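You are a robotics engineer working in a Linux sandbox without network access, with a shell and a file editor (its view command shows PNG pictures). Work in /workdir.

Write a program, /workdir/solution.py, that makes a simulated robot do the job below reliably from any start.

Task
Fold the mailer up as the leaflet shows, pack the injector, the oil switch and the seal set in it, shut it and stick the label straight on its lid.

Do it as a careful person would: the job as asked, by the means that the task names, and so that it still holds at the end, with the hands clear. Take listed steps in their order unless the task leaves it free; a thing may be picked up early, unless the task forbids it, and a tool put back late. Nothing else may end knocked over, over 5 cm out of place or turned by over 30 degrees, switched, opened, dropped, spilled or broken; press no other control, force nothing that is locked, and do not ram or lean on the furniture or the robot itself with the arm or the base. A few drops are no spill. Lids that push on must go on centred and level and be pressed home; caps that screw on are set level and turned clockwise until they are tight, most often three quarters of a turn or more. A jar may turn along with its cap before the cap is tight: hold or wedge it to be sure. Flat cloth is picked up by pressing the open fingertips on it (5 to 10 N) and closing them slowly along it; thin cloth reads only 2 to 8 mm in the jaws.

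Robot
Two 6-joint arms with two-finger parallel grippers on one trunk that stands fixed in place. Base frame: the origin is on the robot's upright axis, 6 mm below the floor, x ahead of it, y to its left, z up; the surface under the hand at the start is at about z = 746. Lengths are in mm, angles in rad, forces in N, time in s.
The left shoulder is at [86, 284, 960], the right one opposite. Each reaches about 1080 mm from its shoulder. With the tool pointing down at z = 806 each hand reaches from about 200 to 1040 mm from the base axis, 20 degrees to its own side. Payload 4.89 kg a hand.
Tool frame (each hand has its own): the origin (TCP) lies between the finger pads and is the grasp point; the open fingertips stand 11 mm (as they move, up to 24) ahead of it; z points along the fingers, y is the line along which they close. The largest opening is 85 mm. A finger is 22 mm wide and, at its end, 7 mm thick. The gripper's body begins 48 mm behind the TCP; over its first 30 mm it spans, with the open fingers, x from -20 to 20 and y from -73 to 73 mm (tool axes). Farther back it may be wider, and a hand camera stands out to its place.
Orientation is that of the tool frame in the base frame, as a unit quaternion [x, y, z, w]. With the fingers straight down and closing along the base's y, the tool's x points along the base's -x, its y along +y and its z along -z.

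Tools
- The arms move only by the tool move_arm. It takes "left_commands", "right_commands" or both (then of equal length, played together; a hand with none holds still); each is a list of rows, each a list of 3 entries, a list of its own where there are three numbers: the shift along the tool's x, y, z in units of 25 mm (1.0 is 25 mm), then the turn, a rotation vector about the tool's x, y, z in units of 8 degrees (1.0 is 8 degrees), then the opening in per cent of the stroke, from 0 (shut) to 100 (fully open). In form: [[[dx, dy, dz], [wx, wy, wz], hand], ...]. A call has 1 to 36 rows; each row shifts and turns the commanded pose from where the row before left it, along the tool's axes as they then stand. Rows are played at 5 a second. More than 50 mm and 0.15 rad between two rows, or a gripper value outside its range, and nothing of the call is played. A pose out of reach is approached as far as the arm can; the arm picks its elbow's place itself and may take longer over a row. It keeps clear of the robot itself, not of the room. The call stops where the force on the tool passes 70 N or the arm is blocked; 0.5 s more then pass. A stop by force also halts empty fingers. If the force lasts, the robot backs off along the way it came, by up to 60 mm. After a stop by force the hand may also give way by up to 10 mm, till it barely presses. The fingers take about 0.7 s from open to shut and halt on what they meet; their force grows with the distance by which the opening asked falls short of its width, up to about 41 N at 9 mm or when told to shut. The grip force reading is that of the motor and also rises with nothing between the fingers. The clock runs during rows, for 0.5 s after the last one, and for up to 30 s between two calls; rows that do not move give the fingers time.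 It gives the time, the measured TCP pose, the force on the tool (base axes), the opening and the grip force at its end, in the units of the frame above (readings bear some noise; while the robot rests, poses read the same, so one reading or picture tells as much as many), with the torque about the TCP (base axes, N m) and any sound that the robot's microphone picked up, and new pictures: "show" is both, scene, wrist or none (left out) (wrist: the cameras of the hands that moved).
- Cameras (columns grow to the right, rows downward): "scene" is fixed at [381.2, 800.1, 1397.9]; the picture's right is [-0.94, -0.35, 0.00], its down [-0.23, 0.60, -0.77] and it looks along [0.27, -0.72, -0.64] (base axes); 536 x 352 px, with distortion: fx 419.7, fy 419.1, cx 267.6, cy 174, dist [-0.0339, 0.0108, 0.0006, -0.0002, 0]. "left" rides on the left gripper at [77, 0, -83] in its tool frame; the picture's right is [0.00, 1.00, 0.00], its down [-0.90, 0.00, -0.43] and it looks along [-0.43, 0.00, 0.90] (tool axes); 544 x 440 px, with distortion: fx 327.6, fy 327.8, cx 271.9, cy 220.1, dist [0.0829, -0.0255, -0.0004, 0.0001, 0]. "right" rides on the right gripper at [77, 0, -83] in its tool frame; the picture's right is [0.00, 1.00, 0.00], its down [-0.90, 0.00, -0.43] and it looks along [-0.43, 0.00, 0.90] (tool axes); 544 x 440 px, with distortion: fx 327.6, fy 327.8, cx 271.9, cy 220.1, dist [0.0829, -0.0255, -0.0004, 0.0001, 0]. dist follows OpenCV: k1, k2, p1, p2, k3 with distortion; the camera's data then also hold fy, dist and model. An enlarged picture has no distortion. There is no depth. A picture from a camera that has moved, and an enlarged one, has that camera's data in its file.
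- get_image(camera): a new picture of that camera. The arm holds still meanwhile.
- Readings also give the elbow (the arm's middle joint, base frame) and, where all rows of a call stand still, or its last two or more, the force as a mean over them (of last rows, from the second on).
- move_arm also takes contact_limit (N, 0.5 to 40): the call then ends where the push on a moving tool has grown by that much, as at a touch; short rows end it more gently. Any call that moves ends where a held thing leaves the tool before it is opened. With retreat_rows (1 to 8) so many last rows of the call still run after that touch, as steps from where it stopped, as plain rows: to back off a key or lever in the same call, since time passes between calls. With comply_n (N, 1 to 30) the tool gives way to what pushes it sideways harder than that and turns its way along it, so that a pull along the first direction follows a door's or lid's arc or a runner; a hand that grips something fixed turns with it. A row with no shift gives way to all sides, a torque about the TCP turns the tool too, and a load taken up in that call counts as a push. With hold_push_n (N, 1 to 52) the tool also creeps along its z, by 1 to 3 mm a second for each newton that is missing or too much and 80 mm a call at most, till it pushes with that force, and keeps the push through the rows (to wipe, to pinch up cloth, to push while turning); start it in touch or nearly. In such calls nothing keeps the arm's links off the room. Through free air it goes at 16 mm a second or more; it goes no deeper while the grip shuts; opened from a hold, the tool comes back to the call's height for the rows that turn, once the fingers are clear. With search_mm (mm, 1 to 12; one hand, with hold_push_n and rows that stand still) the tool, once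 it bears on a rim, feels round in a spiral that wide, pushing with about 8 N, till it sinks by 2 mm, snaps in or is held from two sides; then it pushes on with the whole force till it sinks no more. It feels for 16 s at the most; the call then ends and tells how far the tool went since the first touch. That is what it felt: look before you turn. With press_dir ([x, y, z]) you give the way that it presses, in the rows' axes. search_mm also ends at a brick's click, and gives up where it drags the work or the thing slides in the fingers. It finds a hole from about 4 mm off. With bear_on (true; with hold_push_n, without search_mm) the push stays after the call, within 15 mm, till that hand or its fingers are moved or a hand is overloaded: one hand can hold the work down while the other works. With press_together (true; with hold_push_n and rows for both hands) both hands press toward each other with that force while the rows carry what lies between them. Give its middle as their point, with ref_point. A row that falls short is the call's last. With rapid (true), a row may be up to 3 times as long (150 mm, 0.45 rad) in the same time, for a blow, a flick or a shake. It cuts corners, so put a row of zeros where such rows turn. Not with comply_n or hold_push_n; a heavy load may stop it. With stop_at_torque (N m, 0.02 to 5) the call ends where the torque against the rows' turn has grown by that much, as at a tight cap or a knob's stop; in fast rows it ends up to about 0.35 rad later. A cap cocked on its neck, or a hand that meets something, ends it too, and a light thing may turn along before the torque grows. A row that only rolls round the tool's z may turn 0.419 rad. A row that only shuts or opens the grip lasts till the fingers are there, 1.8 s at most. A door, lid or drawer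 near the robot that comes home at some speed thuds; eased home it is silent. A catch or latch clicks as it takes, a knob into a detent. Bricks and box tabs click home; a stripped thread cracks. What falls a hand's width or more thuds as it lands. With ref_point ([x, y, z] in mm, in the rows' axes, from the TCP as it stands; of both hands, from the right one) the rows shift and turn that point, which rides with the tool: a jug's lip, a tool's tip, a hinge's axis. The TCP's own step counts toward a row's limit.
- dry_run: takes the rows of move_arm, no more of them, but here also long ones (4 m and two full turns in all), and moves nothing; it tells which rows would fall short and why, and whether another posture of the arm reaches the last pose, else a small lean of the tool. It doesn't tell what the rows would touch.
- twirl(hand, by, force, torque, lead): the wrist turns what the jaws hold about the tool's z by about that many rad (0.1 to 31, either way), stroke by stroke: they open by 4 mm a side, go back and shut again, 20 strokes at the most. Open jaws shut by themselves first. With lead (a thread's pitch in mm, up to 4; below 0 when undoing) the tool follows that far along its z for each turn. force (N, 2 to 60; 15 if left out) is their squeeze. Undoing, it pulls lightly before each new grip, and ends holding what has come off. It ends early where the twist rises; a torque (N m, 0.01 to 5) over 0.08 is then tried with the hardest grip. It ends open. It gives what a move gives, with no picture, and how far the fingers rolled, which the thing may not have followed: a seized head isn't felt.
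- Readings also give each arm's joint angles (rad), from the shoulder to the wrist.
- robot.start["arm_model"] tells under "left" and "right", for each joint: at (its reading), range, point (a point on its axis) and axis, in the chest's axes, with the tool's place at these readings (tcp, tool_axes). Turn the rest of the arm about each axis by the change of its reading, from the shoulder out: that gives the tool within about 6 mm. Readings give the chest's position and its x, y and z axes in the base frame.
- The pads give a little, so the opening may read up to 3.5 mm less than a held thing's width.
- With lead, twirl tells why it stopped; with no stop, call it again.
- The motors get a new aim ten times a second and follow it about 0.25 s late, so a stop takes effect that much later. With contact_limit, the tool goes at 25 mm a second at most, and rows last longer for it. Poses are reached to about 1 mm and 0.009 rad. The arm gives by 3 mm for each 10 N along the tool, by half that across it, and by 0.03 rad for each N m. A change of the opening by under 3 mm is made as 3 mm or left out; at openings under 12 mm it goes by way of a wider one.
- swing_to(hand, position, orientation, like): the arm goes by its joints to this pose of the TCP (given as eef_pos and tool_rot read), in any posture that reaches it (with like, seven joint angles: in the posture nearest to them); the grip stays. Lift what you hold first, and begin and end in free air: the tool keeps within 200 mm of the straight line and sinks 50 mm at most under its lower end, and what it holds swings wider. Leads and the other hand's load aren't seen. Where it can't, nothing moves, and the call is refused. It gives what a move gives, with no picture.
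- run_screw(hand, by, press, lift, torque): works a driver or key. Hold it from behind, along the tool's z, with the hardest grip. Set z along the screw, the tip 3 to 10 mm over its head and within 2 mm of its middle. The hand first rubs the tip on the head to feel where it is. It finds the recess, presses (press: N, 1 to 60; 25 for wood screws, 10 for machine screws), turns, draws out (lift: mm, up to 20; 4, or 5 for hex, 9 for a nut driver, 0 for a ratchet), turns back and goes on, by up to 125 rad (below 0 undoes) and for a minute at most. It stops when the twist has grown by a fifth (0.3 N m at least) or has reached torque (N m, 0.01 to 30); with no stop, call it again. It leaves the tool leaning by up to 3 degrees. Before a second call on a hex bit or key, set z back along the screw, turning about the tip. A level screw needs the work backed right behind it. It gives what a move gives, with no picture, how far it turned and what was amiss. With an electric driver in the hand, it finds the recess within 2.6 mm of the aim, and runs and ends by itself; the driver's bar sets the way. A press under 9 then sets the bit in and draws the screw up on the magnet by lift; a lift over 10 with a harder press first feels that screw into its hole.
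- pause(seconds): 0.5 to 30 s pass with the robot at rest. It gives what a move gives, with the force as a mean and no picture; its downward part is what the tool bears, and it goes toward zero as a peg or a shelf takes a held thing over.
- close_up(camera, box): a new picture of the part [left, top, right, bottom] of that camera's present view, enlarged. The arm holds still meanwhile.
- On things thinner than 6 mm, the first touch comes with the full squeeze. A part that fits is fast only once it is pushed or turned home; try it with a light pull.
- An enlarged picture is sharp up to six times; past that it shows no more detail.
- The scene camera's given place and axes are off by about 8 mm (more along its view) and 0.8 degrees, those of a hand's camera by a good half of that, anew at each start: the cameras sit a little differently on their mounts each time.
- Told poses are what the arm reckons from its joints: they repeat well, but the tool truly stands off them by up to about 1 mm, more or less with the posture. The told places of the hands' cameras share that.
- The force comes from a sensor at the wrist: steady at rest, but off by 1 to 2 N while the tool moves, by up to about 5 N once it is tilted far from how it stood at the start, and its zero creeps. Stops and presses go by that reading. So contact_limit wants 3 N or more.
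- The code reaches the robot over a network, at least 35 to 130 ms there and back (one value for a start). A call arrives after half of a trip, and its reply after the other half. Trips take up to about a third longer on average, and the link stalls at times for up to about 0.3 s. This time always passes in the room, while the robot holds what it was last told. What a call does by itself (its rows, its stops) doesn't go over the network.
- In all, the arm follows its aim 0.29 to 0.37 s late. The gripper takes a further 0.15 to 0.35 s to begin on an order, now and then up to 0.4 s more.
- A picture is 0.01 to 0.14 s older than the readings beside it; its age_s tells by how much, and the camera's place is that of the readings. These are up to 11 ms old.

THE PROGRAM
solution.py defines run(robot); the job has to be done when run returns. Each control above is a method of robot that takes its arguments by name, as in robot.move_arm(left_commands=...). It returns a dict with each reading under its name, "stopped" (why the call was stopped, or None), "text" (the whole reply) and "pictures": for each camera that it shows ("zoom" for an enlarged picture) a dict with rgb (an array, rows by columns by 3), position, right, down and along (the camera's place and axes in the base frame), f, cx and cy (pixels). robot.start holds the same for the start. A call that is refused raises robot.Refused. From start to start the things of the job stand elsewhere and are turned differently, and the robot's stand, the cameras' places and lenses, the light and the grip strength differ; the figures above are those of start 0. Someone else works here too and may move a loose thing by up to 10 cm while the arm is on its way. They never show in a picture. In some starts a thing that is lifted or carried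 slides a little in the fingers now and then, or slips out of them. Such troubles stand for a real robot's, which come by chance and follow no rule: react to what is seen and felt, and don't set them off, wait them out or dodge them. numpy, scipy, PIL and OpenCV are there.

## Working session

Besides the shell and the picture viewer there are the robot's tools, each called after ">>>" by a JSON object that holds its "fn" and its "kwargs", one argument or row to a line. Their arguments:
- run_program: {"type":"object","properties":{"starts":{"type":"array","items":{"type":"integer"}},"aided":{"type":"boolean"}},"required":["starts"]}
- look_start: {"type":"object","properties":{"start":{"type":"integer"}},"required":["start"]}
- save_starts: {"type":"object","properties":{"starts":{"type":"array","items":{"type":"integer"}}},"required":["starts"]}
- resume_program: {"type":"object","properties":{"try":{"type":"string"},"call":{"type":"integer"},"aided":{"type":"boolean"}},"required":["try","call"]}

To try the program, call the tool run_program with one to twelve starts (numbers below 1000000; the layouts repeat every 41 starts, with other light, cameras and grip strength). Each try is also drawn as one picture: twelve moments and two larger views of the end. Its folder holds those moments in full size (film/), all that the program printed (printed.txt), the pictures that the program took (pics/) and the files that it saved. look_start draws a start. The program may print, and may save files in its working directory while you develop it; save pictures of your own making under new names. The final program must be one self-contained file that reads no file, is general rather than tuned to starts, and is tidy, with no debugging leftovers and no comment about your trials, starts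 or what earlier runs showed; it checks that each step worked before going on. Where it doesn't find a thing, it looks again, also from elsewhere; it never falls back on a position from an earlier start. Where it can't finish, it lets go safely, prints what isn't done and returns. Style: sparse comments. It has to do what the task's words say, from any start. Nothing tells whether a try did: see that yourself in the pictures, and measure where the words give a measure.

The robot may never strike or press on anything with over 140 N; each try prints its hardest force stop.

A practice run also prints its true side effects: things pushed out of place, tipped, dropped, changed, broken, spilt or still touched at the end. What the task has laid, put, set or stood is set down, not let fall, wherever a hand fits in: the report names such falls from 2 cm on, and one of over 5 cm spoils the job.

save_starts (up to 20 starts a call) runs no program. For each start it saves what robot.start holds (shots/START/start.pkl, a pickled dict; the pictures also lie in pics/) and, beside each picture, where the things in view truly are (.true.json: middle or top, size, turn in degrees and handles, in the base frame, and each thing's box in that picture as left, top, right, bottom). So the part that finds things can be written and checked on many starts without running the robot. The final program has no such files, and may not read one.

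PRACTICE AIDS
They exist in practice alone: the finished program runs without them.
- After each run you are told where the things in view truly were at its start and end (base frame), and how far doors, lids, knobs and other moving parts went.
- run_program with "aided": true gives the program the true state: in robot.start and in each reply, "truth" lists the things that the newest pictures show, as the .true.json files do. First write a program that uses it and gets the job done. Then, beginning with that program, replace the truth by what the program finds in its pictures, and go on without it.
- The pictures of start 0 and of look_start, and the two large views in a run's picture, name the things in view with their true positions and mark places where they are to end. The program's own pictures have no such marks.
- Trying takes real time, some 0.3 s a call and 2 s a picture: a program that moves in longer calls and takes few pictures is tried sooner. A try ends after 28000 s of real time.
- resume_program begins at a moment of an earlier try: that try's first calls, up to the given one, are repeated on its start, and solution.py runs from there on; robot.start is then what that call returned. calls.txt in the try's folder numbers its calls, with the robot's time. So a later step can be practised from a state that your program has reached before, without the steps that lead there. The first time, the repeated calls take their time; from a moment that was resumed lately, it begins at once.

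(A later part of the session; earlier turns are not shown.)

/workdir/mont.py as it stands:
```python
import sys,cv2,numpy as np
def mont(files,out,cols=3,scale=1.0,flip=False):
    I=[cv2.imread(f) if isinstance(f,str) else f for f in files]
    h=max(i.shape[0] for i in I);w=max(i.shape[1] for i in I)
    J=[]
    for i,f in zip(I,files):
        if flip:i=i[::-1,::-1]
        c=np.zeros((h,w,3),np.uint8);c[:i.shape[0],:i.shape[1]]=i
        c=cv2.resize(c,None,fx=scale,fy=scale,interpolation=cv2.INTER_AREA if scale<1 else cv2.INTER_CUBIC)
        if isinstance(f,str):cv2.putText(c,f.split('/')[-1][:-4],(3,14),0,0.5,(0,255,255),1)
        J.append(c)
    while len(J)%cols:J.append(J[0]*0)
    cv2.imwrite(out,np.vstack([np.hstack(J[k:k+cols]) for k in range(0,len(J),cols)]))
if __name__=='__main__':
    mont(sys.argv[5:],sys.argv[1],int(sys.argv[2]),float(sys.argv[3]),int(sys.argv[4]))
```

>>> {"fn": "run_program", "kwargs": {
  "starts": [41,42,50,62,56,61,88,97,99,107],
  "aided": true
}}

```text
start 41: the program ran to its end; ended at 681 s after 355 calls; force stops 0; side effects: none; picture: runs/055_start41/film.png
truly, at the start (base frame, mm): mailer middle [641.0, 50.0, 739.0], turned -84.0 degrees; injector middle [866.0, 302.0, 748.0], turned -101.0 degrees; mailer inside top [645.0, 50.0, 740.0], turned -84.0 degrees; oil switch middle [706.0, 466.0, 753.0], turned 77.0 degrees; seal set middle [565.0, 402.0, 748.0], turned -169.0 degrees; label middle [681.0, -267.0, 812.0], turned -83.0 degrees; mailer right outer wall middle [655.0, -84.0, 739.0], turned to 0.0 degrees (shut 90.0, open 0.0); mailer right wall top middle [659.0, -117.0, 739.0], turned to 0.0 degrees (shut 90.0, open 0.0); mailer right inner wall middle [662.0, -151.0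, 739.0], turned to 0.0 degrees (shut 90.0, open 0.0); mailer right front ear middle [564.0, -87.0, 739.0], turned to -0.0 degrees (shut 90.0, open 0.0); mailer right back ear middle [745.0, -68.0, 739.0], turned to 0.0 degrees (shut 90.0, open 0.0); label feeder middle [717.0, -262.0, 775.0], turned -83.0 degrees; mailer left inner wall middle [620.0, 250.0, 739.0], turned to 0.0 degrees (shut 90.0, open 0.0); mailer front wall middle [550.0, 40.0, 739.0], turned to 0.0 degrees (shut 90.0, open 0.0); mailer back wall middle [733.0, 59.0, 739.0], turned to -0.0 degrees (shut 90.0, open 0.0); mailer left wall top middle [623.0, 216.0, 739.0], turned to 0.0 degrees (shut 90.0, open 0.0)
truly, at the end (base frame, mm): label middle [627.0, 19.0, 799.0], turned -90.0 degrees; mailer right wall top middle [625.0, -60.0, 800.0], turned to 87.7 degrees (shut 90.0, open 0.0); mailer left wall top middle [624.0, 141.0, 799.0], turned to 94.2 degrees (shut 90.0, open 0.0); mailer right lid wing middle [626.0, -51.0, 775.0], turned to 92.0 degrees (shut 90.0, open 0.0); mailer left lid wing middle [624.0, 131.0, 775.0], turned to 92.9 degrees (shut 90.0, open 0.0); mailer right outer wall middle [625.0, -63.0, 769.0], turned to 89.6 degrees (shut 90.0, open 0.0); mailer left outer wall middle [624.0, 144.0, 769.0], turned to 89.6 degrees (shut 90.0, open 0.0); mailer right inner wall middle [625.0, -56.0, 770.0], turned to 91.6 degrees (shut 90.0, open 0.0); mailer left inner wall middle [624.0, 137.0, 769.0], turned to 85.1 degrees (shut 90.0, open 0.0); mailer lid middle [625.0, 41.0, 797.0], turned to 91.5 degrees (shut 90.0, open 0.0); label feeder middle [717.0, -262.0, 775.0], turned -83.0 degrees; mailer front wall middle [563.0, 40.0, 769.0], turned to 89.4 degrees (shut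 90.0, open 0.0); mailer tuck flap middle [566.0, 40.0, 768.0], turned to 88.1 degrees (shut 90.0, open 0.0); mailer back wall middle [686.0, 41.0, 769.0], turned to 90.7 degrees (shut 90.0, open 0.0)
truly, parts that move: mailer right outer wall turns from 90 (shut) to 0 (open) degrees: 0 at the start, 0 to 91 on the way, 89.6 at the end; mailer right wall top turns from 90 (shut) to 0 (open) degrees: 0 at the start, 0 to 92.4 on the way, 87.7 at the end; mailer right inner wall turns from 90 (shut) to 0 (open) degrees: 0 at the start, 0 to 121.2 on the way, 91.6 at the end; mailer right front ear turns from 90 (shut) to 0 (open) degrees: -0 at the start, -24 to 153.3 on the way, 89.5 at the end; mailer right back ear turns from 90 (shut) to 0 (open) degrees: 0 at the start, -23.7 to 151.7 on the way, 89.5 at the end; mailer left inner wall turns from 90 (shut) to 0 (open) degrees: 0 at the start, 0 to 107.3 on the way, 85.1 at the end; mailer front wall turns from 90 (shut) to 0 (open) degrees: 0 at the start, -0.2 to 145 on the way, 89.4 at the end; mailer back wall turns from 90 (shut) to 0 (open) degrees: -0 at the start, -0.7 to 146.2 on the way, 90.7 at the end

start 42: the program ran to its end; ended at 671 s after 357 calls; force stops 0; side effects: none; picture: runs/055_start42/film.png
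truly, at the start (base frame, mm): mailer middle [692.0, -164.0, 744.0], turned -131.0 degrees; injector middle [944.0, 180.0, 753.0], turned -68.0 degrees; mailer inside top [695.0, -167.0, 745.0], turned -131.0 degrees; oil switch middle [758.0, 341.0, 758.0], turned 47.0 degrees; seal set middle [708.0, 181.0, 753.0], turned -27.0 degrees; label middle [693.0, -453.0, 817.0], turned -123.0 degrees; mailer right wall top middle [582.0, -292.0, 744.0], turned to 0.0 degrees (shut 90.0, open 0.0); mailer right inner wall middle [561.0, -317.0, 744.0], turned to 0.0 degrees (shut 90.0, open 0.0); mailer right outer wall middle [604.0, -266.0, 744.0], turned to 0.0 degrees (shut 90.0, open 0.0); mailer right back ear middle [678.0, -320.0, 744.0], turned to 0.0 degrees (shut 90.0, open 0.0); mailer right front ear middle [540.0, -202.0, 744.0], turned to -0.0 degrees (shut 90.0, open 0.0); label feeder middle [724.0, -473.0, 780.0], turned -123.0 degrees; mailer right lid wing middle [756.0, -371.0, 744.0], turned to 0.0 degrees (shut 90.0, open 0.0); mailer back wall middle [762.0, -224.0, 744.0], turned to -0.0 degrees (shut 90.0, open 0.0); mailer front wall middle [622.0, -105.0, 744.0], turned to 0.0 degrees (shut 90.0, open 0.0); mailer left front ear middle [706.0, -9.0, 744.0], turned to -0.0 degrees (shut 90.0, open 0.0)
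truly, at the end (base frame, mm): label middle [629.0, -59.0, 804.0], turned -93.0 degrees; mailer right wall top middle [623.0, -138.0, 805.0], turned to 86.1 degrees (shut 90.0, open 0.0); mailer left wall top middle [634.0, 62.0, 805.0], turned to 92.8 degrees (shut 90.0, open 0.0); mailer right lid wing middle [624.0, -129.0, 780.0], turned to 91.8 degrees (shut 90.0, open 0.0); mailer left lid wing middle [634.0, 53.0, 780.0], turned to 92.6 degrees (shut 90.0, open 0.0); mailer right outer wall middle [623.0, -141.0, 775.0], turned to 89.6 degrees (shut 90.0, open 0.0); mailer left outer wall middle [634.0, 66.0, 775.0], turned to 89.6 degrees (shut 90.0, open 0.0); mailer right inner wall middle [623.0, -134.0, 775.0], turned to 93.2 degrees (shut 90.0, open 0.0); mailer left inner wall middle [634.0, 59.0, 774.0], turned to 86.5 degrees (shut 90.0, open 0.0); mailer lid middle [629.0, -38.0, 802.0], turned to 91.5 degrees (shut 90.0, open 0.0); mailer front wall middle [567.0, -34.0, 774.0], turned to 89.5 degrees (shut 90.0, open 0.0); mailer tuck flap middle [570.0, -34.0, 773.0], turned to 88.1 degrees (shut 90.0, open 0.0); mailer back wall middle [689.0, -41.0, 774.0], turned to 90.7 degrees (shut 90.0, open 0.0); label feeder middle [724.0, -473.0, 780.0], turned -123.0 degrees
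truly, parts that move: mailer right wall top turns from 90 (shut) to 0 (open) degrees: 0 at the start, 0 to 92.4 on the way, 86.1 at the end; mailer right inner wall turns from 90 (shut) to 0 (open) degrees: 0 at the start, 0 to 120.6 on the way, 93.2 at the end; mailer right outer wall turns from 90 (shut) to 0 (open) degrees: 0 at the start, 0 to 90.9 on the way, 89.6 at the end; mailer right back ear turns from 90 (shut) to 0 (open) degrees: 0 at the start, -27.8 to 152.2 on the way, 89.5 at the end; mailer right front ear turns from 90 (shut) to 0 (open) degrees: -0 at the start, -23 to 152.9 on the way, 89.5 at the end; mailer right lid wing turns from 90 (shut) to 0 (open) degrees: 0 at the start, 0 to 155.8 on the way, 91.8 at the end; mailer back wall turns from 90 (shut) to 0 (open) degrees: -0 at the start, -0.8 to 148 on the way, 90.7 at the end; mailer front wall turns from 90 (shut) to 0 (open) degrees: 0 at the start, -0.3 to 144.6 on the way, 89.5 at the end

start 50: the program ran to its end; ended at 82 s after 64 calls; force stops 0; side effects: none; picture: runs/055_start50/film.png
truly, at the start (base frame, mm): mailer middle [652.0, 2.0, 740.0], turned -66.0 degrees; injector middle [808.0, 305.0, 749.0], turned -83.0 degrees; mailer inside top [656.0, 4.0, 741.0], turned -66.0 degrees; oil switch middle [740.0, 407.0, 754.0], turned -178.0 degrees; seal set middle [632.0, 293.0, 749.0], turned -1.0 degrees; label middle [946.0, -324.0, 813.0], turned -107.0 degrees; mailer right front ear middle [621.0, -151.0, 740.0], turned to -0.0 degrees (shut 90.0, open 0.0); mailer front wall middle [568.0, -35.0, 740.0], turned to 0.0 degrees (shut 90.0, open 0.0); mailer right outer wall middle [707.0, -120.0, 740.0], turned to 0.0 degrees (shut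 90.0, open 0.0); mailer left inner wall middle [570.0, 186.0, 740.0], turned to 0.0 degrees (shut 90.0, open 0.0); mailer right wall top middle [721.0, -151.0, 740.0], turned to 0.0 degrees (shut 90.0, open 0.0); mailer left lid wing middle [773.0, 182.0, 740.0], turned to 0.0 degrees (shut 90.0, open 0.0); mailer left back ear middle [683.0, 156.0, 740.0], turned to 0.0 degrees (shut 90.0, open 0.0); mailer right inner wall middle [734.0, -181.0, 740.0], turned to 0.0 degrees (shut 90.0, open 0.0); mailer left wall top middle [583.0, 156.0, 740.0], turned to 0.0 degrees (shut 90.0, open 0.0); mailer left front ear middle [517.0, 82.0, 740.0], turned to -0.0 degrees (shut 90.0, open 0.0)
truly, at the end (base frame, mm): mailer middle [709.0, 478.0, 767.0], turned -113.0 degrees; injector middle [808.0, 305.0, 749.0], turned -83.0 degrees; mailer inside top [713.0, 477.0, 769.0], turned -113.0 degrees; oil switch middle [740.0, 408.0, 754.0], turned -178.0 degrees; seal set middle [674.0, 316.0, 749.0], turned -2.0 degrees; label middle [946.0, -324.0, 813.0], turned -107.0 degrees; mailer right inner wall middle [630.0, 294.0, 783.0], turned to 0.8 degrees (shut 90.0, open 0.0); mailer right wall top middle [643.0, 325.0, 779.0], turned to 0.7 degrees (shut 90.0, open 0.0); mailer right back ear middle [743.0, 326.0, 780.0], turned to 0.7 degrees (shut 90.0, open 0.0); mailer right outer wall middle [657.0, 356.0, 777.0], turned to -0.1 degrees (shut 90.0, open 0.0); mailer right lid wing middle [833.0, 302.0, 780.0], turned to 1.1 degrees (shut 90.0, open 0.0); mailer right front ear middle [576.0, 397.0, 773.0], turned to -0.0 degrees (shut 90.0, open 0.0)
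truly, parts that move: mailer right front ear turns from 90 (shut) to 0 (open) degrees: -0 at the start, -0 to -0 on the way, -0 at the end; mailer front wall turns from 90 (shut) to 0 (open) degrees: 0 at the start, -0.3 to 0 on the way, -0.3 at the end; mailer right outer wall turns from 90 (shut) to 0 (open) degrees: 0 at the start, -0.1 to 1.8 on the way, -0.1 at the end; mailer left inner wall turns from 90 (shut) to 0 (open) degrees: 0 at the start, -14.3 to 0 on the way, -11.3 at the end; mailer right wall top turns from 90 (shut) to 0 (open) degrees: 0 at the start, 0 to 0.7 on the way, 0.7 at the end; mailer left lid wing turns from 90 (shut) to 0 (open) degrees: 0 at the start, 0 to 0 on the way, 0 at the end; mailer left back ear turns from 90 (shut) to 0 (open) degrees: 0 at the start, 0 to 0 on the way, 0 at the end; mailer right inner wall turns from 90 (shut) to 0 (open) degrees: 0 at the start, 0 to 0.8 on the way, 0.8 at the end

start 62: the program ran to its end; ended at 650 s after 346 calls; force stops 0; side effects: none; picture: runs/055_start62/film.png
truly, at the start (base frame, mm): mailer middle [715.0, 87.0, 746.0], turned -105.0 degrees; injector middle [880.0, 350.0, 755.0], turned -52.0 degrees; mailer inside top [718.0, 86.0, 747.0], turned -105.0 degrees; oil switch middle [975.0, 455.0, 760.0], turned 34.0 degrees; seal set middle [660.0, 366.0, 755.0], turned -56.0 degrees; label middle [801.0, -289.0, 819.0], turned -69.0 degrees; mailer right front ear middle [594.0, -13.0, 746.0], turned to -0.0 degrees (shut 90.0, open 0.0); mailer right inner wall middle [662.0, -108.0, 746.0], turned to 0.0 degrees (shut 90.0, open 0.0); mailer right wall top middle [671.0, -75.0, 746.0], turned to 0.0 degrees (shut 90.0, open 0.0);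 mailer right outer wall middle [680.0, -43.0, 746.0], turned to 0.0 degrees (shut 90.0, open 0.0); mailer front wall middle [626.0, 110.0, 746.0], turned to 0.0 degrees (shut 90.0, open 0.0); mailer right back ear middle [769.0, -60.0, 746.0], turned to 0.0 degrees (shut 90.0, open 0.0); mailer left front ear middle [660.0, 233.0, 746.0], turned to -0.0 degrees (shut 90.0, open 0.0); mailer left inner wall middle [767.0, 281.0, 746.0], turned to 0.0 degrees (shut 90.0, open 0.0); mailer left wall top middle [758.0, 249.0, 746.0], turned to 0.0 degrees (shut 90.0, open 0.0); mailer back wall middle [804.0, 63.0, 746.0], turned to -0.0 degrees (shut 90.0, open 0.0)
truly, at the end (base frame, mm): label middle [694.0, 0.0, 806.0], turned -84.0 degrees; mailer right wall top middle [699.0, -81.0, 807.0], turned to 85.7 degrees (shut 90.0, open 0.0); mailer left wall top middle [679.0, 118.0, 807.0], turned to 94.5 degrees (shut 90.0, open 0.0); mailer right lid wing middle [698.0, -72.0, 782.0], turned to 92.0 degrees (shut 90.0, open 0.0); mailer right outer wall middle [699.0, -84.0, 777.0], turned to 89.6 degrees (shut 90.0, open 0.0); mailer left lid wing middle [680.0, 109.0, 782.0], turned to 92.8 degrees (shut 90.0, open 0.0); mailer right inner wall middle [698.0, -77.0, 777.0], turned to 93.6 degrees (shut 90.0, open 0.0); mailer left outer wall middle [678.0, 122.0, 777.0], turned to 89.6 degrees (shut 90.0, open 0.0); mailer left inner wall middle [679.0, 114.0, 776.0], turned to 84.8 degrees (shut 90.0, open 0.0); mailer lid middle [689.0, 19.0, 805.0], turned to 91.5 degrees (shut 90.0, open 0.0); mailer front wall middle [627.0, 12.0, 776.0], turned to 89.5 degrees (shut 90.0, open 0.0); label feeder middle [836.0, -276.0, 782.0], turned -69.0 degrees; mailer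 tuck flap middle [630.0, 13.0, 775.0], turned to 88.1 degrees (shut 90.0, open 0.0); mailer back wall middle [749.0, 25.0, 777.0], turned to 90.7 degrees (shut 90.0, open 0.0)
truly, parts that move: mailer right front ear turns from 90 (shut) to 0 (open) degrees: -0 at the start, -25.1 to 152.9 on the way, 89.5 at the end; mailer right inner wall turns from 90 (shut) to 0 (open) degrees: 0 at the start, 0 to 122 on the way, 93.6 at the end; mailer right wall top turns from 90 (shut) to 0 (open) degrees: 0 at the start, 0 to 91.1 on the way, 85.7 at the end; mailer right outer wall turns from 90 (shut) to 0 (open) degrees: 0 at the start, 0 to 90.4 on the way, 89.6 at the end; mailer front wall turns from 90 (shut) to 0 (open) degrees: 0 at the start, -0.2 to 145.4 on the way, 89.5 at the end; mailer right back ear turns from 90 (shut) to 0 (open) degrees: 0 at the start, -17 to 152.6 on the way, 89.5 at the end; mailer left front ear turns from 90 (shut) to 0 (open) degrees: -0 at the start, -25.1 to 154.2 on the way, 89.5 at the end; mailer left inner wall turns from 90 (shut) to 0 (open) degrees: 0 at the start, 0 to 106.9 on the way, 84.8 at the end

start 56: the program ran to its end; ended at 671 s after 349 calls; force stops 0; side effects: none; picture: runs/055_start56/film.png
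truly, at the start (base frame, mm): mailer middle [732.0, 9.0, 750.0], turned 35.0 degrees; injector middle [774.0, 354.0, 760.0], turned 23.0 degrees; mailer inside top [730.0, 13.0, 752.0], turned 35.0 degrees; oil switch middle [831.0, 235.0, 765.0], turned 48.0 degrees; seal set middle [677.0, 441.0, 760.0], turned 53.0 degrees; label middle [692.0, -314.0, 824.0], turned -115.0 degrees; mailer tuck flap middle [579.0, 231.0, 750.0], turned to -0.0 degrees (shut 90.0, open 0.0); mailer left wall top middle [594.0, -86.0, 750.0], turned to 0.0 degrees (shut 90.0, open 0.0); mailer left front ear middle [679.0, -138.0, 750.0], turned to -0.0 degrees (shut 90.0, open 0.0); mailer left outer wall middle [622.0, -67.0, 750.0], turned to 0.0 degrees (shut 90.0, open 0.0); mailer left inner wall middle [566.0, -105.0, 750.0], turned to 0.0 degrees (shut 90.0, open 0.0); mailer left back ear middle [575.0, 11.0, 750.0], turned to 0.0 degrees (shut 90.0, open 0.0); mailer lid middle [628.0, 159.0, 750.0], turned to -0.0 degrees (shut 90.0, open 0.0); mailer front wall middle [784.0, -66.0, 750.0], turned to 0.0 degrees (shut 90.0, open 0.0); label feeder middle [725.0, -329.0, 786.0], turned -115.0 degrees; mailer left lid wing middle [533.0, 95.0, 750.0], turned to 0.0 degrees (shut 90.0, open 0.0)
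truly, at the end (base frame, mm): label middle [627.0, -35.0, 811.0], turned -83.0 degrees; mailer right wall top middle [636.0, -114.0, 811.0], turned to 87.7 degrees (shut 90.0, open 0.0); mailer left wall top middle [610.0, 85.0, 811.0], turned to 93.7 degrees (shut 90.0, open 0.0); mailer right lid wing middle [635.0, -104.0, 786.0], turned to 93.3 degrees (shut 90.0, open 0.0); mailer right outer wall middle [636.0, -117.0, 781.0], turned to 89.6 degrees (shut 90.0, open 0.0); mailer left lid wing middle [612.0, 76.0, 786.0], turned to 92.0 degrees (shut 90.0, open 0.0); mailer left outer wall middle [610.0, 88.0, 781.0], turned to 89.6 degrees (shut 90.0, open 0.0); mailer right inner wall middle [636.0, -110.0, 781.0], turned to 91.7 degrees (shut 90.0, open 0.0); mailer left inner wall middle [611.0, 81.0, 781.0], turned to 85.6 degrees (shut 90.0, open 0.0); mailer lid middle [624.0, -14.0, 809.0], turned to 91.5 degrees (shut 90.0, open 0.0); label feeder middle [725.0, -329.0, 786.0], turned -115.0 degrees; mailer front wall middle [562.0, -22.0, 780.0], turned to 89.5 degrees (shut 90.0, open 0.0); mailer tuck flap middle [565.0, -22.0, 779.0], turned to 88.1 degrees (shut 90.0, open 0.0); mailer back wall middle [684.0, -7.0, 781.0], turned to 90.7 degrees (shut 90.0, open 0.0)
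truly, parts that move: mailer tuck flap turns from 90 (shut) to 0 (open) degrees: -0 at the start, -0.2 to 120.9 on the way, 88.1 at the end; mailer left wall top turns from 90 (shut) to 0 (open) degrees: 0 at the start, -0.3 to 99.1 on the way, 93.7 at the end; mailer left front ear turns from 90 (shut) to 0 (open) degrees: -0 at the start, -27.9 to 156.5 on the way, 89.5 at the end; mailer left outer wall turns from 90 (shut) to 0 (open) degrees: 0 at the start, 0 to 90.4 on the way, 89.6 at the end; mailer left inner wall turns from 90 (shut) to 0 (open) degrees: 0 at the start, 0 to 109.9 on the way, 85.6 at the end; mailer left back ear turns from 90 (shut) to 0 (open) degrees: 0 at the start, -20.5 to 150.3 on the way, 89.5 at the end; mailer lid turns from 90 (shut) to 0 (open) degrees: -0 at the start, -2.6 to 91.5 on the way, 91.5 at the end; mailer front wall turns from 90 (shut) to 0 (open) degrees: 0 at the start, -0.3 to 146.8 on the way, 89.5 at the end

start 61: the program ran to its end; ended at 713 s after 371 calls; force stops 0; side effects: none; picture: runs/055_start61/film.png
truly, at the start (base frame, mm): mailer middle [735.0, -208.0, 741.0], turned 24.0 degrees; injector middle [807.0, 240.0, 751.0], turned -31.0 degrees; mailer inside top [734.0, -204.0, 743.0], turned 24.0 degrees; oil switch middle [857.0, 139.0, 756.0], turned -10.0 degrees; seal set middle [666.0, 182.0, 751.0], turned 68.0 degrees; label middle [827.0, -462.0, 815.0], turned -87.0 degrees; mailer left front ear middle [656.0, -342.0, 741.0], turned to -0.0 degrees (shut 90.0, open 0.0); mailer left outer wall middle [613.0, -262.0, 741.0], turned to 0.0 degrees (shut 90.0, open 0.0); mailer left wall top middle [582.0, -276.0, 741.0], turned to 0.0 degrees (shut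 90.0, open 0.0); mailer left inner wall middle [552.0, -290.0, 741.0], turned to 0.0 degrees (shut 90.0, open 0.0); mailer front wall middle [773.0, -291.0, 741.0], turned to 0.0 degrees (shut 90.0, open 0.0); label feeder middle [864.0, -460.0, 777.0], turned -87.0 degrees; mailer left back ear middle [582.0, -177.0, 741.0], turned to 0.0 degrees (shut 90.0, open 0.0); mailer tuck flap middle [625.0, 38.0, 741.0], turned to -0.0 degrees (shut 90.0, open 0.0); mailer back wall middle [698.0, -123.0, 741.0], turned to -0.0 degrees (shut 90.0, open 0.0); mailer right front ear middle [889.0, -238.0, 741.0], turned to -0.0 degrees (shut 90.0, open 0.0)
truly, at the end (base frame, mm): mailer middle [627.0, -39.0, 741.0], turned -94.0 degrees; label middle [628.0, -59.0, 802.0], turned -95.0 degrees; mailer right wall top middle [619.0, -139.0, 802.0], turned to 86.4 degrees (shut 90.0, open 0.0); mailer left wall top middle [635.0, 61.0, 802.0], turned to 92.8 degrees (shut 90.0, open 0.0); mailer right lid wing middle [621.0, -130.0, 777.0], turned to 91.4 degrees (shut 90.0, open 0.0); mailer left lid wing middle [635.0, 51.0, 777.0], turned to 93.6 degrees (shut 90.0, open 0.0); mailer right outer wall middle [619.0, -142.0, 772.0], turned to 89.6 degrees (shut 90.0, open 0.0); mailer left outer wall middle [635.0, 64.0, 772.0], turned to 89.6 degrees (shut 90.0, open 0.0); mailer right inner wall middle [620.0, -135.0, 773.0], turned to 93.0 degrees (shut 90.0, open 0.0); mailer left inner wall middle [635.0, 57.0, 772.0], turned to 86.5 degrees (shut 90.0, open 0.0); mailer lid middle [628.0, -39.0, 800.0], turned to 91.5 degrees (shut 90.0, open 0.0); mailer front wall middle [566.0, -34.0, 771.0], turned to 89.4 degrees (shut 90.0, open 0.0); mailer tuck flap middle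 [569.0, -35.0, 770.0], turned to 88.1 degrees (shut 90.0, open 0.0); mailer back wall middle [688.0, -44.0, 772.0], turned to 90.7 degrees (shut 90.0, open 0.0); label feeder middle [864.0, -460.0, 777.0], turned -87.0 degrees
truly, parts that move: mailer left front ear turns from 90 (shut) to 0 (open) degrees: -0 at the start, -33.1 to 155.1 on the way, 89.5 at the end; mailer left outer wall turns from 90 (shut) to 0 (open) degrees: 0 at the start, -0.1 to 90.4 on the way, 89.6 at the end; mailer left wall top turns from 90 (shut) to 0 (open) degrees: 0 at the start, -0.4 to 98.7 on the way, 92.8 at the end; mailer left inner wall turns from 90 (shut) to 0 (open) degrees: 0 at the start, 0 to 86.5 on the way, 86.5 at the end; mailer front wall turns from 90 (shut) to 0 (open) degrees: 0 at the start, -0.2 to 148.1 on the way, 89.4 at the end; mailer left back ear turns from 90 (shut) to 0 (open) degrees: 0 at the start, -17 to 154.7 on the way, 89.5 at the end; mailer tuck flap turns from 90 (shut) to 0 (open) degrees: -0 at the start, -0 to 119.7 on the way, 88.1 at the end; mailer back wall turns from 90 (shut) to 0 (open) degrees: -0 at the start, -0.7 to 143.7 on the way, 90.7 at the end

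start 88: the program ran to its end; ended at 700 s after 370 calls; force stops 0; side effects: none; picture: runs/055_start88/film.png
truly, at the start (base frame, mm): mailer middle [741.0, -132.0, 748.0], turned 31.0 degrees; injector middle [992.0, 178.0, 757.0], turned -123.0 degrees; mailer inside top [739.0, -129.0, 749.0], turned 31.0 degrees; oil switch middle [597.0, 342.0, 762.0], turned -74.0 degrees; seal set middle [808.0, 332.0, 757.0], turned 127.0 degrees; label middle [916.0, -393.0, 821.0], turned -67.0 degrees; mailer left inner wall middle [569.0, -237.0, 748.0], turned to 0.0 degrees (shut 90.0, open 0.0); mailer left wall top middle [597.0, -219.0, 748.0], turned to 0.0 degrees (shut 90.0, open 0.0); mailer left outer wall middle [626.0, -202.0, 748.0], turned to -0.0 degrees (shut 90.0, open 0.0); mailer left back ear middle [585.0, -121.0, 748.0], turned to 0.0 degrees (shut 90.0, open 0.0); mailer left front ear middle [679.0, -276.0, 748.0], turned to -0.0 degrees (shut 90.0, open 0.0); mailer tuck flap middle [601.0, 98.0, 748.0], turned to -0.0 degrees (shut 90.0, open 0.0); mailer left lid wing middle [548.0, -35.0, 748.0], turned to 0.0 degrees (shut 90.0, open 0.0); mailer back wall middle [693.0, -54.0, 748.0], turned to -0.0 degrees (shut 90.0, open 0.0); mailer right lid wing middle [744.0, 84.0, 748.0], turned to 0.0 degrees (shut 90.0, open 0.0); mailer front wall middle [788.0, -211.0, 748.0], turned to 0.0 degrees (shut 90.0, open 0.0)
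truly, at the end (base frame, mm): label middle [649.0, -46.0, 808.0], turned -87.0 degrees; mailer right wall top middle [651.0, -125.0, 809.0], turned to 86.7 degrees (shut 90.0, open 0.0); mailer left wall top middle [639.0, 75.0, 809.0], turned to 93.4 degrees (shut 90.0, open 0.0); mailer right lid wing middle [651.0, -116.0, 784.0], turned to 92.1 degrees (shut 90.0, open 0.0); mailer left lid wing middle [640.0, 66.0, 784.0], turned to 92.4 degrees (shut 90.0, open 0.0); mailer right outer wall middle [651.0, -128.0, 779.0], turned to 89.6 degrees (shut 90.0, open 0.0); mailer left outer wall middle [639.0, 78.0, 779.0], turned to 89.6 degrees (shut 90.0, open 0.0); mailer right inner wall middle [651.0, -121.0, 779.0], turned to 92.6 degrees (shut 90.0, open 0.0); mailer left inner wall middle [639.0, 71.0, 778.0], turned to 85.9 degrees (shut 90.0, open 0.0); mailer lid middle [646.0, -25.0, 806.0], turned to 91.5 degrees (shut 90.0, open 0.0); mailer front wall middle [583.0, -29.0, 778.0], turned to 89.5 degrees (shut 90.0, open 0.0); mailer tuck flap middle [587.0, -29.0, 777.0], turned to 88.1 degrees (shut 90.0, open 0.0); mailer back wall middle [706.0, -21.0, 778.0], turned to 90.7 degrees (shut 90.0, open 0.0); label feeder middle [950.0, -379.0, 784.0], turned -67.0 degrees
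truly, parts that move: mailer left inner wall turns from 90 (shut) to 0 (open) degrees: 0 at the start, 0 to 101.3 on the way, 85.9 at the end; mailer left wall top turns from 90 (shut) to 0 (open) degrees: 0 at the start, -0.4 to 98.3 on the way, 93.4 at the end; mailer left outer wall turns from 90 (shut) to 0 (open) degrees: -0 at the start, -0 to 90.4 on the way, 89.6 at the end; mailer left back ear turns from 90 (shut) to 0 (open) degrees: 0 at the start, -20 to 154.6 on the way, 89.5 at the end; mailer left front ear turns from 90 (shut) to 0 (open) degrees: -0 at the start, -27.9 to 155.4 on the way, 89.5 at the end; mailer tuck flap turns from 90 (shut) to 0 (open) degrees: -0 at the start, -0.4 to 119 on the way, 88.1 at the end; mailer left lid wing turns from 90 (shut) to 0 (open) degrees: 0 at the start, -0.1 to 156.8 on the way, 92.4 at the end; mailer back wall turns from 90 (shut) to 0 (open) degrees: -0 at the start, -0.6 to 144.9 on the way, 90.7 at the end

start 97: the program ran to its end; ended at 662 s after 346 calls; force stops 0; side effects: none; picture: runs/055_start97/film.png
truly, at the start (base frame, mm): mailer middle [732.0, 9.0, 739.0], turned 35.0 degrees; injector middle [774.0, 354.0, 748.0], turned 23.0 degrees; mailer inside top [730.0, 13.0, 740.0], turned 35.0 degrees; oil switch middle [831.0, 235.0, 753.0], turned 48.0 degrees; seal set middle [677.0, 441.0, 748.0], turned 53.0 degrees; label middle [692.0, -314.0, 812.0], turned -115.0 degrees; mailer left inner wall middle [566.0, -105.0, 739.0], turned to 0.0 degrees (shut 90.0, open 0.0); mailer left wall top middle [594.0, -86.0, 739.0], turned to 0.0 degrees (shut 90.0, open 0.0); mailer left outer wall middle [622.0, -67.0, 739.0], turned to 0.0 degrees (shut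 90.0, open 0.0); mailer left back ear middle [575.0, 11.0, 739.0], turned to 0.0 degrees (shut 90.0, open 0.0); mailer left front ear middle [679.0, -138.0, 739.0], turned to -0.0 degrees (shut 90.0, open 0.0); mailer left lid wing middle [533.0, 95.0, 739.0], turned to 0.0 degrees (shut 90.0, open 0.0); mailer back wall middle [679.0, 85.0, 739.0], turned to -0.0 degrees (shut 90.0, open 0.0); mailer front wall middle [784.0, -66.0, 739.0], turned to 0.0 degrees (shut 90.0, open 0.0); mailer right lid wing middle [722.0, 226.0, 739.0], turned to 0.0 degrees (shut 90.0, open 0.0); mailer tuck flap middle [579.0, 231.0, 739.0], turned to -0.0 degrees (shut 90.0, open 0.0)
truly, at the end (base frame, mm): label middle [633.0, -30.0, 799.0], turned -84.0 degrees; mailer right wall top middle [636.0, -111.0, 800.0], turned to 88.0 degrees (shut 90.0, open 0.0); mailer left wall top middle [617.0, 88.0, 800.0], turned to 93.7 degrees (shut 90.0, open 0.0); mailer right lid wing middle [636.0, -102.0, 775.0], turned to 92.8 degrees (shut 90.0, open 0.0); mailer right outer wall middle [636.0, -115.0, 770.0], turned to 89.6 degrees (shut 90.0, open 0.0); mailer left lid wing middle [618.0, 79.0, 775.0], turned to 92.0 degrees (shut 90.0, open 0.0); mailer left outer wall middle [616.0, 92.0, 770.0], turned to 89.6 degrees (shut 90.0, open 0.0); mailer right inner wall middle [636.0, -107.0, 770.0], turned to 91.4 degrees (shut 90.0, open 0.0); mailer left inner wall middle [617.0, 84.0, 769.0], turned to 85.6 degrees (shut 90.0, open 0.0); mailer lid middle [627.0, -11.0, 798.0], turned to 91.5 degrees (shut 90.0, open 0.0); label feeder middle [725.0, -329.0, 775.0], turned -115.0 degrees; mailer front wall middle [565.0, -17.0, 769.0], turned to 89.5 degrees (shut 90.0, open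 0.0); mailer tuck flap middle [568.0, -17.0, 768.0], turned to 88.1 degrees (shut 90.0, open 0.0); mailer back wall middle [687.0, -6.0, 770.0], turned to 90.7 degrees (shut 90.0, open 0.0)
truly, parts that move: mailer left inner wall turns from 90 (shut) to 0 (open) degrees: 0 at the start, 0 to 106.6 on the way, 85.6 at the end; mailer left wall top turns from 90 (shut) to 0 (open) degrees: 0 at the start, -0.4 to 98.2 on the way, 93.7 at the end; mailer left outer wall turns from 90 (shut) to 0 (open) degrees: 0 at the start, -0.1 to 90.4 on the way, 89.6 at the end; mailer left back ear turns from 90 (shut) to 0 (open) degrees: 0 at the start, -17.9 to 154 on the way, 89.5 at the end; mailer left front ear turns from 90 (shut) to 0 (open) degrees: -0 at the start, -27.9 to 153.6 on the way, 89.5 at the end; mailer left lid wing turns from 90 (shut) to 0 (open) degrees: 0 at the start, -0.4 to 155.9 on the way, 92 at the end; mailer back wall turns from 90 (shut) to 0 (open) degrees: -0 at the start, -0.7 to 144.1 on the way, 90.7 at the end; mailer front wall turns from 90 (shut) to 0 (open) degrees: 0 at the start, -0.3 to 146.9 on the way, 89.5 at the end

start 99: the program ran to its end; ended at 653 s after 341 calls; force stops 0; side effects: none; picture: runs/055_start99/film.png
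truly, at the start (base frame, mm): mailer middle [645.0, 2.0, 738.0], turned -73.0 degrees; injector middle [823.0, 264.0, 748.0], turned -26.0 degrees; mailer inside top [649.0, 3.0, 740.0], turned -73.0 degrees; oil switch middle [715.0, 462.0, 753.0], turned 126.0 degrees; seal set middle [946.0, 211.0, 748.0], turned -170.0 degrees; label middle [701.0, -345.0, 812.0], turned -72.0 degrees; mailer right wall top middle [695.0, -158.0, 738.0], turned to 0.0 degrees (shut 90.0, open 0.0); mailer right inner wall middle [705.0, -190.0, 738.0], turned to 0.0 degrees (shut 90.0, open 0.0); mailer right outer wall middle [685.0, -126.0, 738.0], turned to 0.0 degrees (shut 90.0, open 0.0); mailer right front ear middle [597.0, -147.0, 738.0], turned to -0.0 degrees (shut 90.0, open 0.0); label feeder middle [736.0, -333.0, 774.0], turned -72.0 degrees; mailer right back ear middle [770.0, -93.0, 738.0], turned to 0.0 degrees (shut 90.0, open 0.0); mailer front wall middle [558.0, -26.0, 738.0], turned to 0.0 degrees (shut 90.0, open 0.0); mailer back wall middle [733.0, 29.0, 738.0], turned to -0.0 degrees (shut 90.0, open 0.0); mailer right lid wing middle [855.0, -53.0, 738.0], turned to 0.0 degrees (shut 90.0, open 0.0); mailer left inner wall middle [585.0, 194.0, 738.0], turned to 0.0 degrees (shut 90.0, open 0.0)
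truly, at the end (base frame, mm): label middle [627.0, -26.0, 799.0], turned -93.0 degrees; mailer right wall top middle [619.0, -105.0, 800.0], turned to 87.0 degrees (shut 90.0, open 0.0); mailer left wall top middle [630.0, 95.0, 799.0], turned to 92.9 degrees (shut 90.0, open 0.0); mailer right lid wing middle [620.0, -96.0, 774.0], turned to 91.5 degrees (shut 90.0, open 0.0); mailer right outer wall middle [619.0, -108.0, 769.0], turned to 89.6 degrees (shut 90.0, open 0.0); mailer left lid wing middle [630.0, 85.0, 774.0], turned to 93.4 degrees (shut 90.0, open 0.0); mailer right inner wall middle [620.0, -101.0, 770.0], turned to 92.3 degrees (shut 90.0, open 0.0); mailer left outer wall middle [630.0, 98.0, 769.0], turned to 89.6 degrees (shut 90.0, open 0.0); mailer left inner wall middle [630.0, 91.0, 769.0], turned to 86.5 degrees (shut 90.0, open 0.0); mailer lid middle [626.0, -5.0, 797.0], turned to 91.5 degrees (shut 90.0, open 0.0); mailer front wall middle [563.0, -2.0, 769.0], turned to 89.4 degrees (shut 90.0, open 0.0); mailer tuck flap middle [566.0, -2.0, 768.0], turned to 88.1 degrees (shut 90.0, open 0.0); mailer back wall middle [686.0, -8.0, 769.0], turned to 90.7 degrees (shut 90.0, open 0.0); label feeder middle [736.0, -333.0, 774.0], turned -72.0 degrees
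truly, parts that move: mailer right wall top turns from 90 (shut) to 0 (open) degrees: 0 at the start, -0.1 to 92.4 on the way, 87 at the end; mailer right inner wall turns from 90 (shut) to 0 (open) degrees: 0 at the start, -0.1 to 121.8 on the way, 92.3 at the end; mailer right outer wall turns from 90 (shut) to 0 (open) degrees: 0 at the start, 0 to 90.5 on the way, 89.6 at the end; mailer right front ear turns from 90 (shut) to 0 (open) degrees: -0 at the start, -25.4 to 153 on the way, 89.5 at the end; mailer right back ear turns from 90 (shut) to 0 (open) degrees: 0 at the start, -20.2 to 152.1 on the way, 89.5 at the end; mailer front wall turns from 90 (shut) to 0 (open) degrees: 0 at the start, -0.1 to 145.5 on the way, 89.4 at the end; mailer back wall turns from 90 (shut) to 0 (open) degrees: -0 at the start, -0.6 to 145 on the way, 90.7 at the end; mailer right lid wing turns from 90 (shut) to 0 (open) degrees: 0 at the start, 0 to 155.6 on the way, 91.5 at the end

start 107: the program ran to its end; ended at 719 s after 363 calls; force stops 0; side effects: none; picture: runs/055_start107/film.png
truly, at the start (base frame, mm): mailer middle [721.0, -147.0, 742.0], turned 106.0 degrees; injector middle [697.0, 264.0, 752.0], turned -167.0 degrees; mailer inside top [717.0, -148.0, 744.0], turned 106.0 degrees; oil switch middle [740.0, 386.0, 757.0], turned -171.0 degrees; seal set middle [834.0, 282.0, 752.0], turned -133.0 degrees; label middle [907.0, -316.0, 816.0], turned -126.0 degrees; mailer lid middle [546.0, -198.0, 742.0], turned to -0.0 degrees (shut 90.0, open 0.0); mailer tuck flap middle [462.0, -222.0, 742.0], turned to -0.0 degrees (shut 90.0, open 0.0); mailer right lid wing middle [513.0, -88.0, 742.0], turned to 0.0 degrees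 (shut 90.0, open 0.0); mailer back wall middle [632.0, -172.0, 742.0], turned to -0.0 degrees (shut 90.0, open 0.0); mailer left lid wing middle [577.0, -308.0, 742.0], turned to 0.0 degrees (shut 90.0, open 0.0); mailer right back ear middle [598.0, -50.0, 742.0], turned to 0.0 degrees (shut 90.0, open 0.0); mailer left back ear middle [669.0, -294.0, 742.0], turned to 0.0 degrees (shut 90.0, open 0.0); mailer right outer wall middle [683.0, -18.0, 742.0], turned to 0.0 degrees (shut 90.0, open 0.0); mailer right inner wall middle [665.0, 47.0, 742.0], turned to 0.0 degrees (shut 90.0, open 0.0); mailer right wall top middle [674.0, 15.0, 742.0], turned to 0.0 degrees (shut 90.0, open 0.0)
truly, at the end (base frame, mm): label middle [629.0, -25.0, 803.0], turned -91.0 degrees; mailer left wall top middle [626.0, 95.0, 803.0], turned to 93.7 degrees (shut 90.0, open 0.0); mailer right wall top middle [624.0, -106.0, 803.0], turned to 86.5 degrees (shut 90.0, open 0.0); mailer left lid wing middle [627.0, 85.0, 778.0], turned to 92.8 degrees (shut 90.0, open 0.0); mailer right lid wing middle [625.0, -96.0, 778.0], turned to 92.5 degrees (shut 90.0, open 0.0); mailer left outer wall middle [627.0, 98.0, 773.0], turned to 89.6 degrees (shut 90.0, open 0.0); mailer right outer wall middle [624.0, -109.0, 773.0], turned to 89.6 degrees (shut 90.0, open 0.0); mailer right inner wall middle [624.0, -102.0, 774.0], turned to 92.8 degrees (shut 90.0, open 0.0); mailer left inner wall middle [626.0, 91.0, 773.0], turned to 85.6 degrees (shut 90.0, open 0.0); mailer lid middle [626.0, -5.0, 801.0], turned to 91.5 degrees (shut 90.0, open 0.0); mailer front wall middle [564.0, -5.0, 772.0], turned to 89.5 degrees (shut 90.0, open 0.0); mailer tuck flap middle [567.0, -5.0, 771.0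], turned to 88.1 degrees (shut 90.0, open 0.0); mailer back wall middle [687.0, -6.0, 773.0], turned to 90.7 degrees (shut 90.0, open 0.0); label feeder middle [937.0, -338.0, 778.0], turned -126.0 degrees
truly, parts that move: mailer lid turns from 90 (shut) to 0 (open) degrees: -0 at the start, -3 to 91.5 on the way, 91.5 at the end; mailer tuck flap turns from 90 (shut) to 0 (open) degrees: -0 at the start, -0 to 120 on the way, 88.1 at the end; mailer right lid wing turns from 90 (shut) to 0 (open) degrees: 0 at the start, 0 to 156.6 on the way, 92.5 at the end; mailer back wall turns from 90 (shut) to 0 (open) degrees: -0 at the start, -0.6 to 144.5 on the way, 90.7 at the end; mailer left lid wing turns from 90 (shut) to 0 (open) degrees: 0 at the start, -0.7 to 157.5 on the way, 92.8 at the end; mailer right back ear turns from 90 (shut) to 0 (open) degrees: 0 at the start, -18.9 to 154.1 on the way, 89.5 at the end; mailer left back ear turns from 90 (shut) to 0 (open) degrees: 0 at the start, -18.9 to 155.9 on the way, 89.5 at the end; mailer right outer wall turns from 90 (shut) to 0 (open) degrees: 0 at the start, -0.1 to 90.4 on the way, 89.6 at the end
```

```bash
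cd /workdir; sed -n '/STAGE place_blank/,$p' runs/055_start50/log.txt | grep -v tcarton | cut -c1-190 | tail -32
```

```text
t=26.8 | r 136,1,261 e -1,0,0 F -1,0,0 g 0.0 | l -128,119,261 e 0,-1,0 F 0,1,0 g 0.0
support 1.00 lag [ 0.1 -0.2  0. ] 0.1
SEE blank err 1.1,-0.0,1.1 -0.1d t0 | 
t=29.7 | l -276,100,109 e 0,-1,1 F 0,1,0 g 66.7
pick seal set [ 0.5  0.1 11.6] 0.1
t=31.1 | l -274,99,34 e -1,-1,0 F 0,1,1 g 66.7
t=33.0 | l -274,99,8 e -1,-1,0 F 0,0,0 g 66.7
t=34.7 | l -274,99,9 e -1,-1,1 F 1,0,0 g 44.1
grip 44.1 14.5
t=36.4 | l -276,147,17 e 0,0,1 F 0,0,0 g 44.1
t=38.0 | l -277,146,8 e 0,0,0 F 0,0,0 g 44.1 stopped in row 3 (left hand): the force on the tool changed by as much as was asked; the commanded pose now li
t=39.4 | l -277,146,8 e 0,0,0 F 0,1,0 g 56.3
t=40.7 | l -277,146,98 e 0,0,0 F 0,0,0 g 56.3
off [ 44.8 112.9   0. ] 21.1
t=44.0 | r 172,79,12 e 0,-1,0 F 0,0,0 g 0.0 | l -171,-80,12 e 1,0,0 F 0,1,0 g 0.0
t=45.0 | r 171,80,0 e 0,-1,1 F -1,0,0 g 0.0 | l -171,-80,0 e 1,0,1 F 0,0,4 g 0.0
t=52.7 | r 105,-70,0 e 1,-1,1 F 1,1,3 g 0.0 | l -262,-90,-1 e 0,1,-1 F -1,0,0 g 0.0
t=54.0 | r 110,-67,42 e 0,0,1 F 0,0,0 g 0.0 | l -267,-93,41 e 1,0,0 F 1,0,-1 g 0.0
t=57.0 | r 146,53,261 e 0,0,0 F -1,1,-1 g 0.0 | l -145,69,261 e 0,0,0 F 0,0,-1 g 0.0
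support 0.02 lag [-4.5 -1.8  0. ] 2.2
t=59.7 | r 312,-14,428 e 0,0,1 F 0,0,0 g 0.0 | l -227,14,427 e 0,0,0 F 0,1,0 g 0.0
t=61.9 | r 318,106,428 e 0,1,0 F -1,-1,-1 g 0.0 | l -221,134,428 e 0,0,0 F 0,1,0 g 0.0
t=65.5 | r 516,70,381 e -1,1,1 F 0,0,0 g 0.0 | l -422,119,380 e 0,0,0 F 0,1,0 g 0.0
SEE blank err 282.1,-294.0,307.1 68.9d t33 | Linner=-13 Louter=-8 Ltop=-12 back=-2
t=69.6 | l 326,-314,108 e -1,0,0 F 0,1,0 g 66.7
t=72.7 | r 704,150,428 e 0,0,0 F 0,0,0 g 0.0 | l 459,-331,427 e 0,0,0 F 0,0,0 g 0.0 heard: thud stopped in row 13 (left hand): the held thing left the tool; the commanded pose is now the mea
t=73.6 | r 704,150,427 e 0,0,0 F 0,0,0 g 0.0 | l 459,-331,427 e 1,0,0 F 0,0,0 g 0.0
t=75.8 | r 596,205,427 e 0,0,0 F 0,-1,0 g 0.0 | l 351,-276,427 e 0,0,0 F -1,0,0 g 0.0
t=78.4 | r 710,372,380 e 0,0,0 F 0,0,0 g 0.0 | l 282,-466,380 e 0,0,0 F 0,1,0 g 0.0
t=81.5 | r 568,107,361 e 0,0,-1 F 0,0,-1 g 0.0 | l 412,-196,360 e 0,0,-1 F 0,1,0 g 0.0
HALT the seal set was not found
SEE end err 220.4,-443.3,28.1 39.9d t5 | 
```

View /workdir/runs/055_start50/film.png

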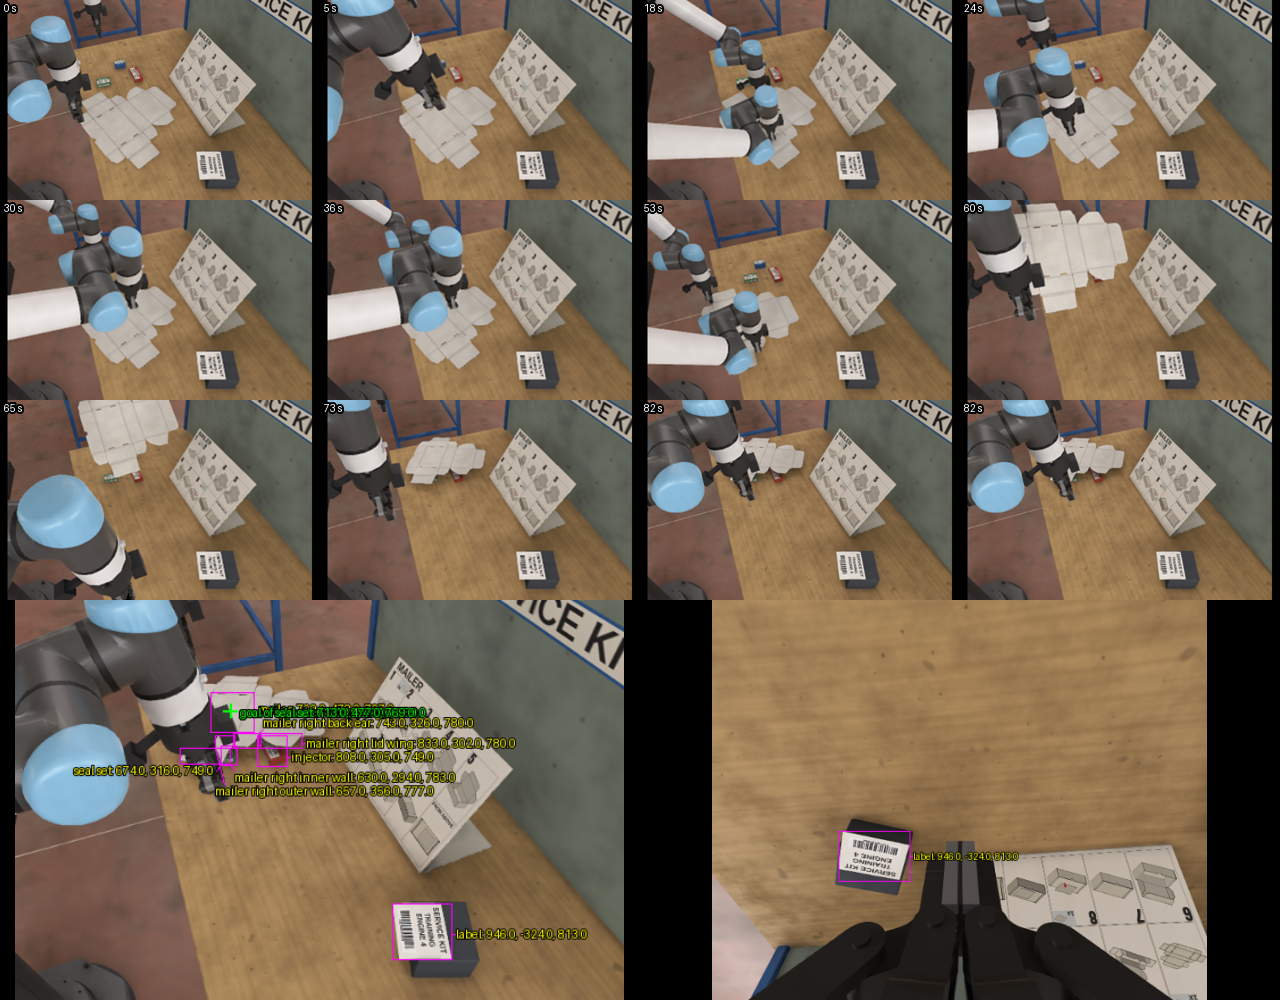

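```bash
cd /workdir/runs/055_start50/pics; ls *.png | tr '\n' ' '; grep -n "" ../calls.txt | sed -n 28,38p | cut -c1-200; python3 /workdir/mont.py /tmp/a.png 2 1.3 0 $(ls *.png | sed -n '17,20p'); grep -h -B6 -A3 -E "70 N|force on the tool passed|blocked" /workdir/runs/048_start16/log.txt | cut -c1-200 | head -20
```

```text
000_left.png 000_right.png 000_scene.png 002_right.png 003_left.png 006_right.png 007_left.png 009_right.png 010_left.png 013_right.png 014_left.png 021_right.png 022_left.png 024_right.png 025_left.png 028_left.png 044_right.png 045_left.png 048_right.png 049_left.png 051_right.png 052_left.png 055_right.png 056_left.png 058_left.png 062_right.png 063_left.png 065_right.png 066_left.png 069_right.png 070_left.png 072_right.png 073_left.png 074_scene.png 075_left.png 076_right.png 28:28 38.0 s move_arm
29:29 39.4 s move_arm
30:30 40.7 s move_arm
31:31 44.0 s move_arm
32:32 45.0 s move_arm
33:33 52.7 s move_arm
34:34 54.0 s move_arm
35:35 57.0 s move_arm
36:36 57.1 s get_image
37:37 57.2 s get_image
38:38 59.7 s move_arm
t=74.0 | r -7,196,261 e 0,0,0 F 0,0,0 g 0.0 | l -15,-95,262 e 0,0,1 F 1,0,0 g 0.0
support 0.99 lag [-6.  -2.3  0. ] -1.4
SEE blank err 0.0,1.5,0.4 -0.1d t0 | 
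off [-27.6 104.2   0. ] -86.0
t=78.3 | r 171,79,13 e 0,-1,1 F 0,1,1 g 0.0 | l -171,-80,12 e 1,0,0 F -1,0,0 g 0.0
t=79.4 | r 172,79,1 e 0,-1,1 F 0,0,0 g 0.0 | l -171,-80,0 e 1,0,1 F 0,0,1 g 0.0
t=84.1 | r 46,196,1 e 0,0,0 F -1,0,1 g 0.0 | l 142,-160,0 e 0,0,0 F 1,0,0 g 0.0 stops so far: 1, the hardest at 70 N stopped in row 21 (right hand): the force on the tool passed its limit at 70 N (the
HALT the arm was stopped in row 21 (right hand): the force on the tool passed its limit at 70 N (the readings are from after the stop)
SEE end err 94.1,21.3,0.4 79.9d t0 | 
```

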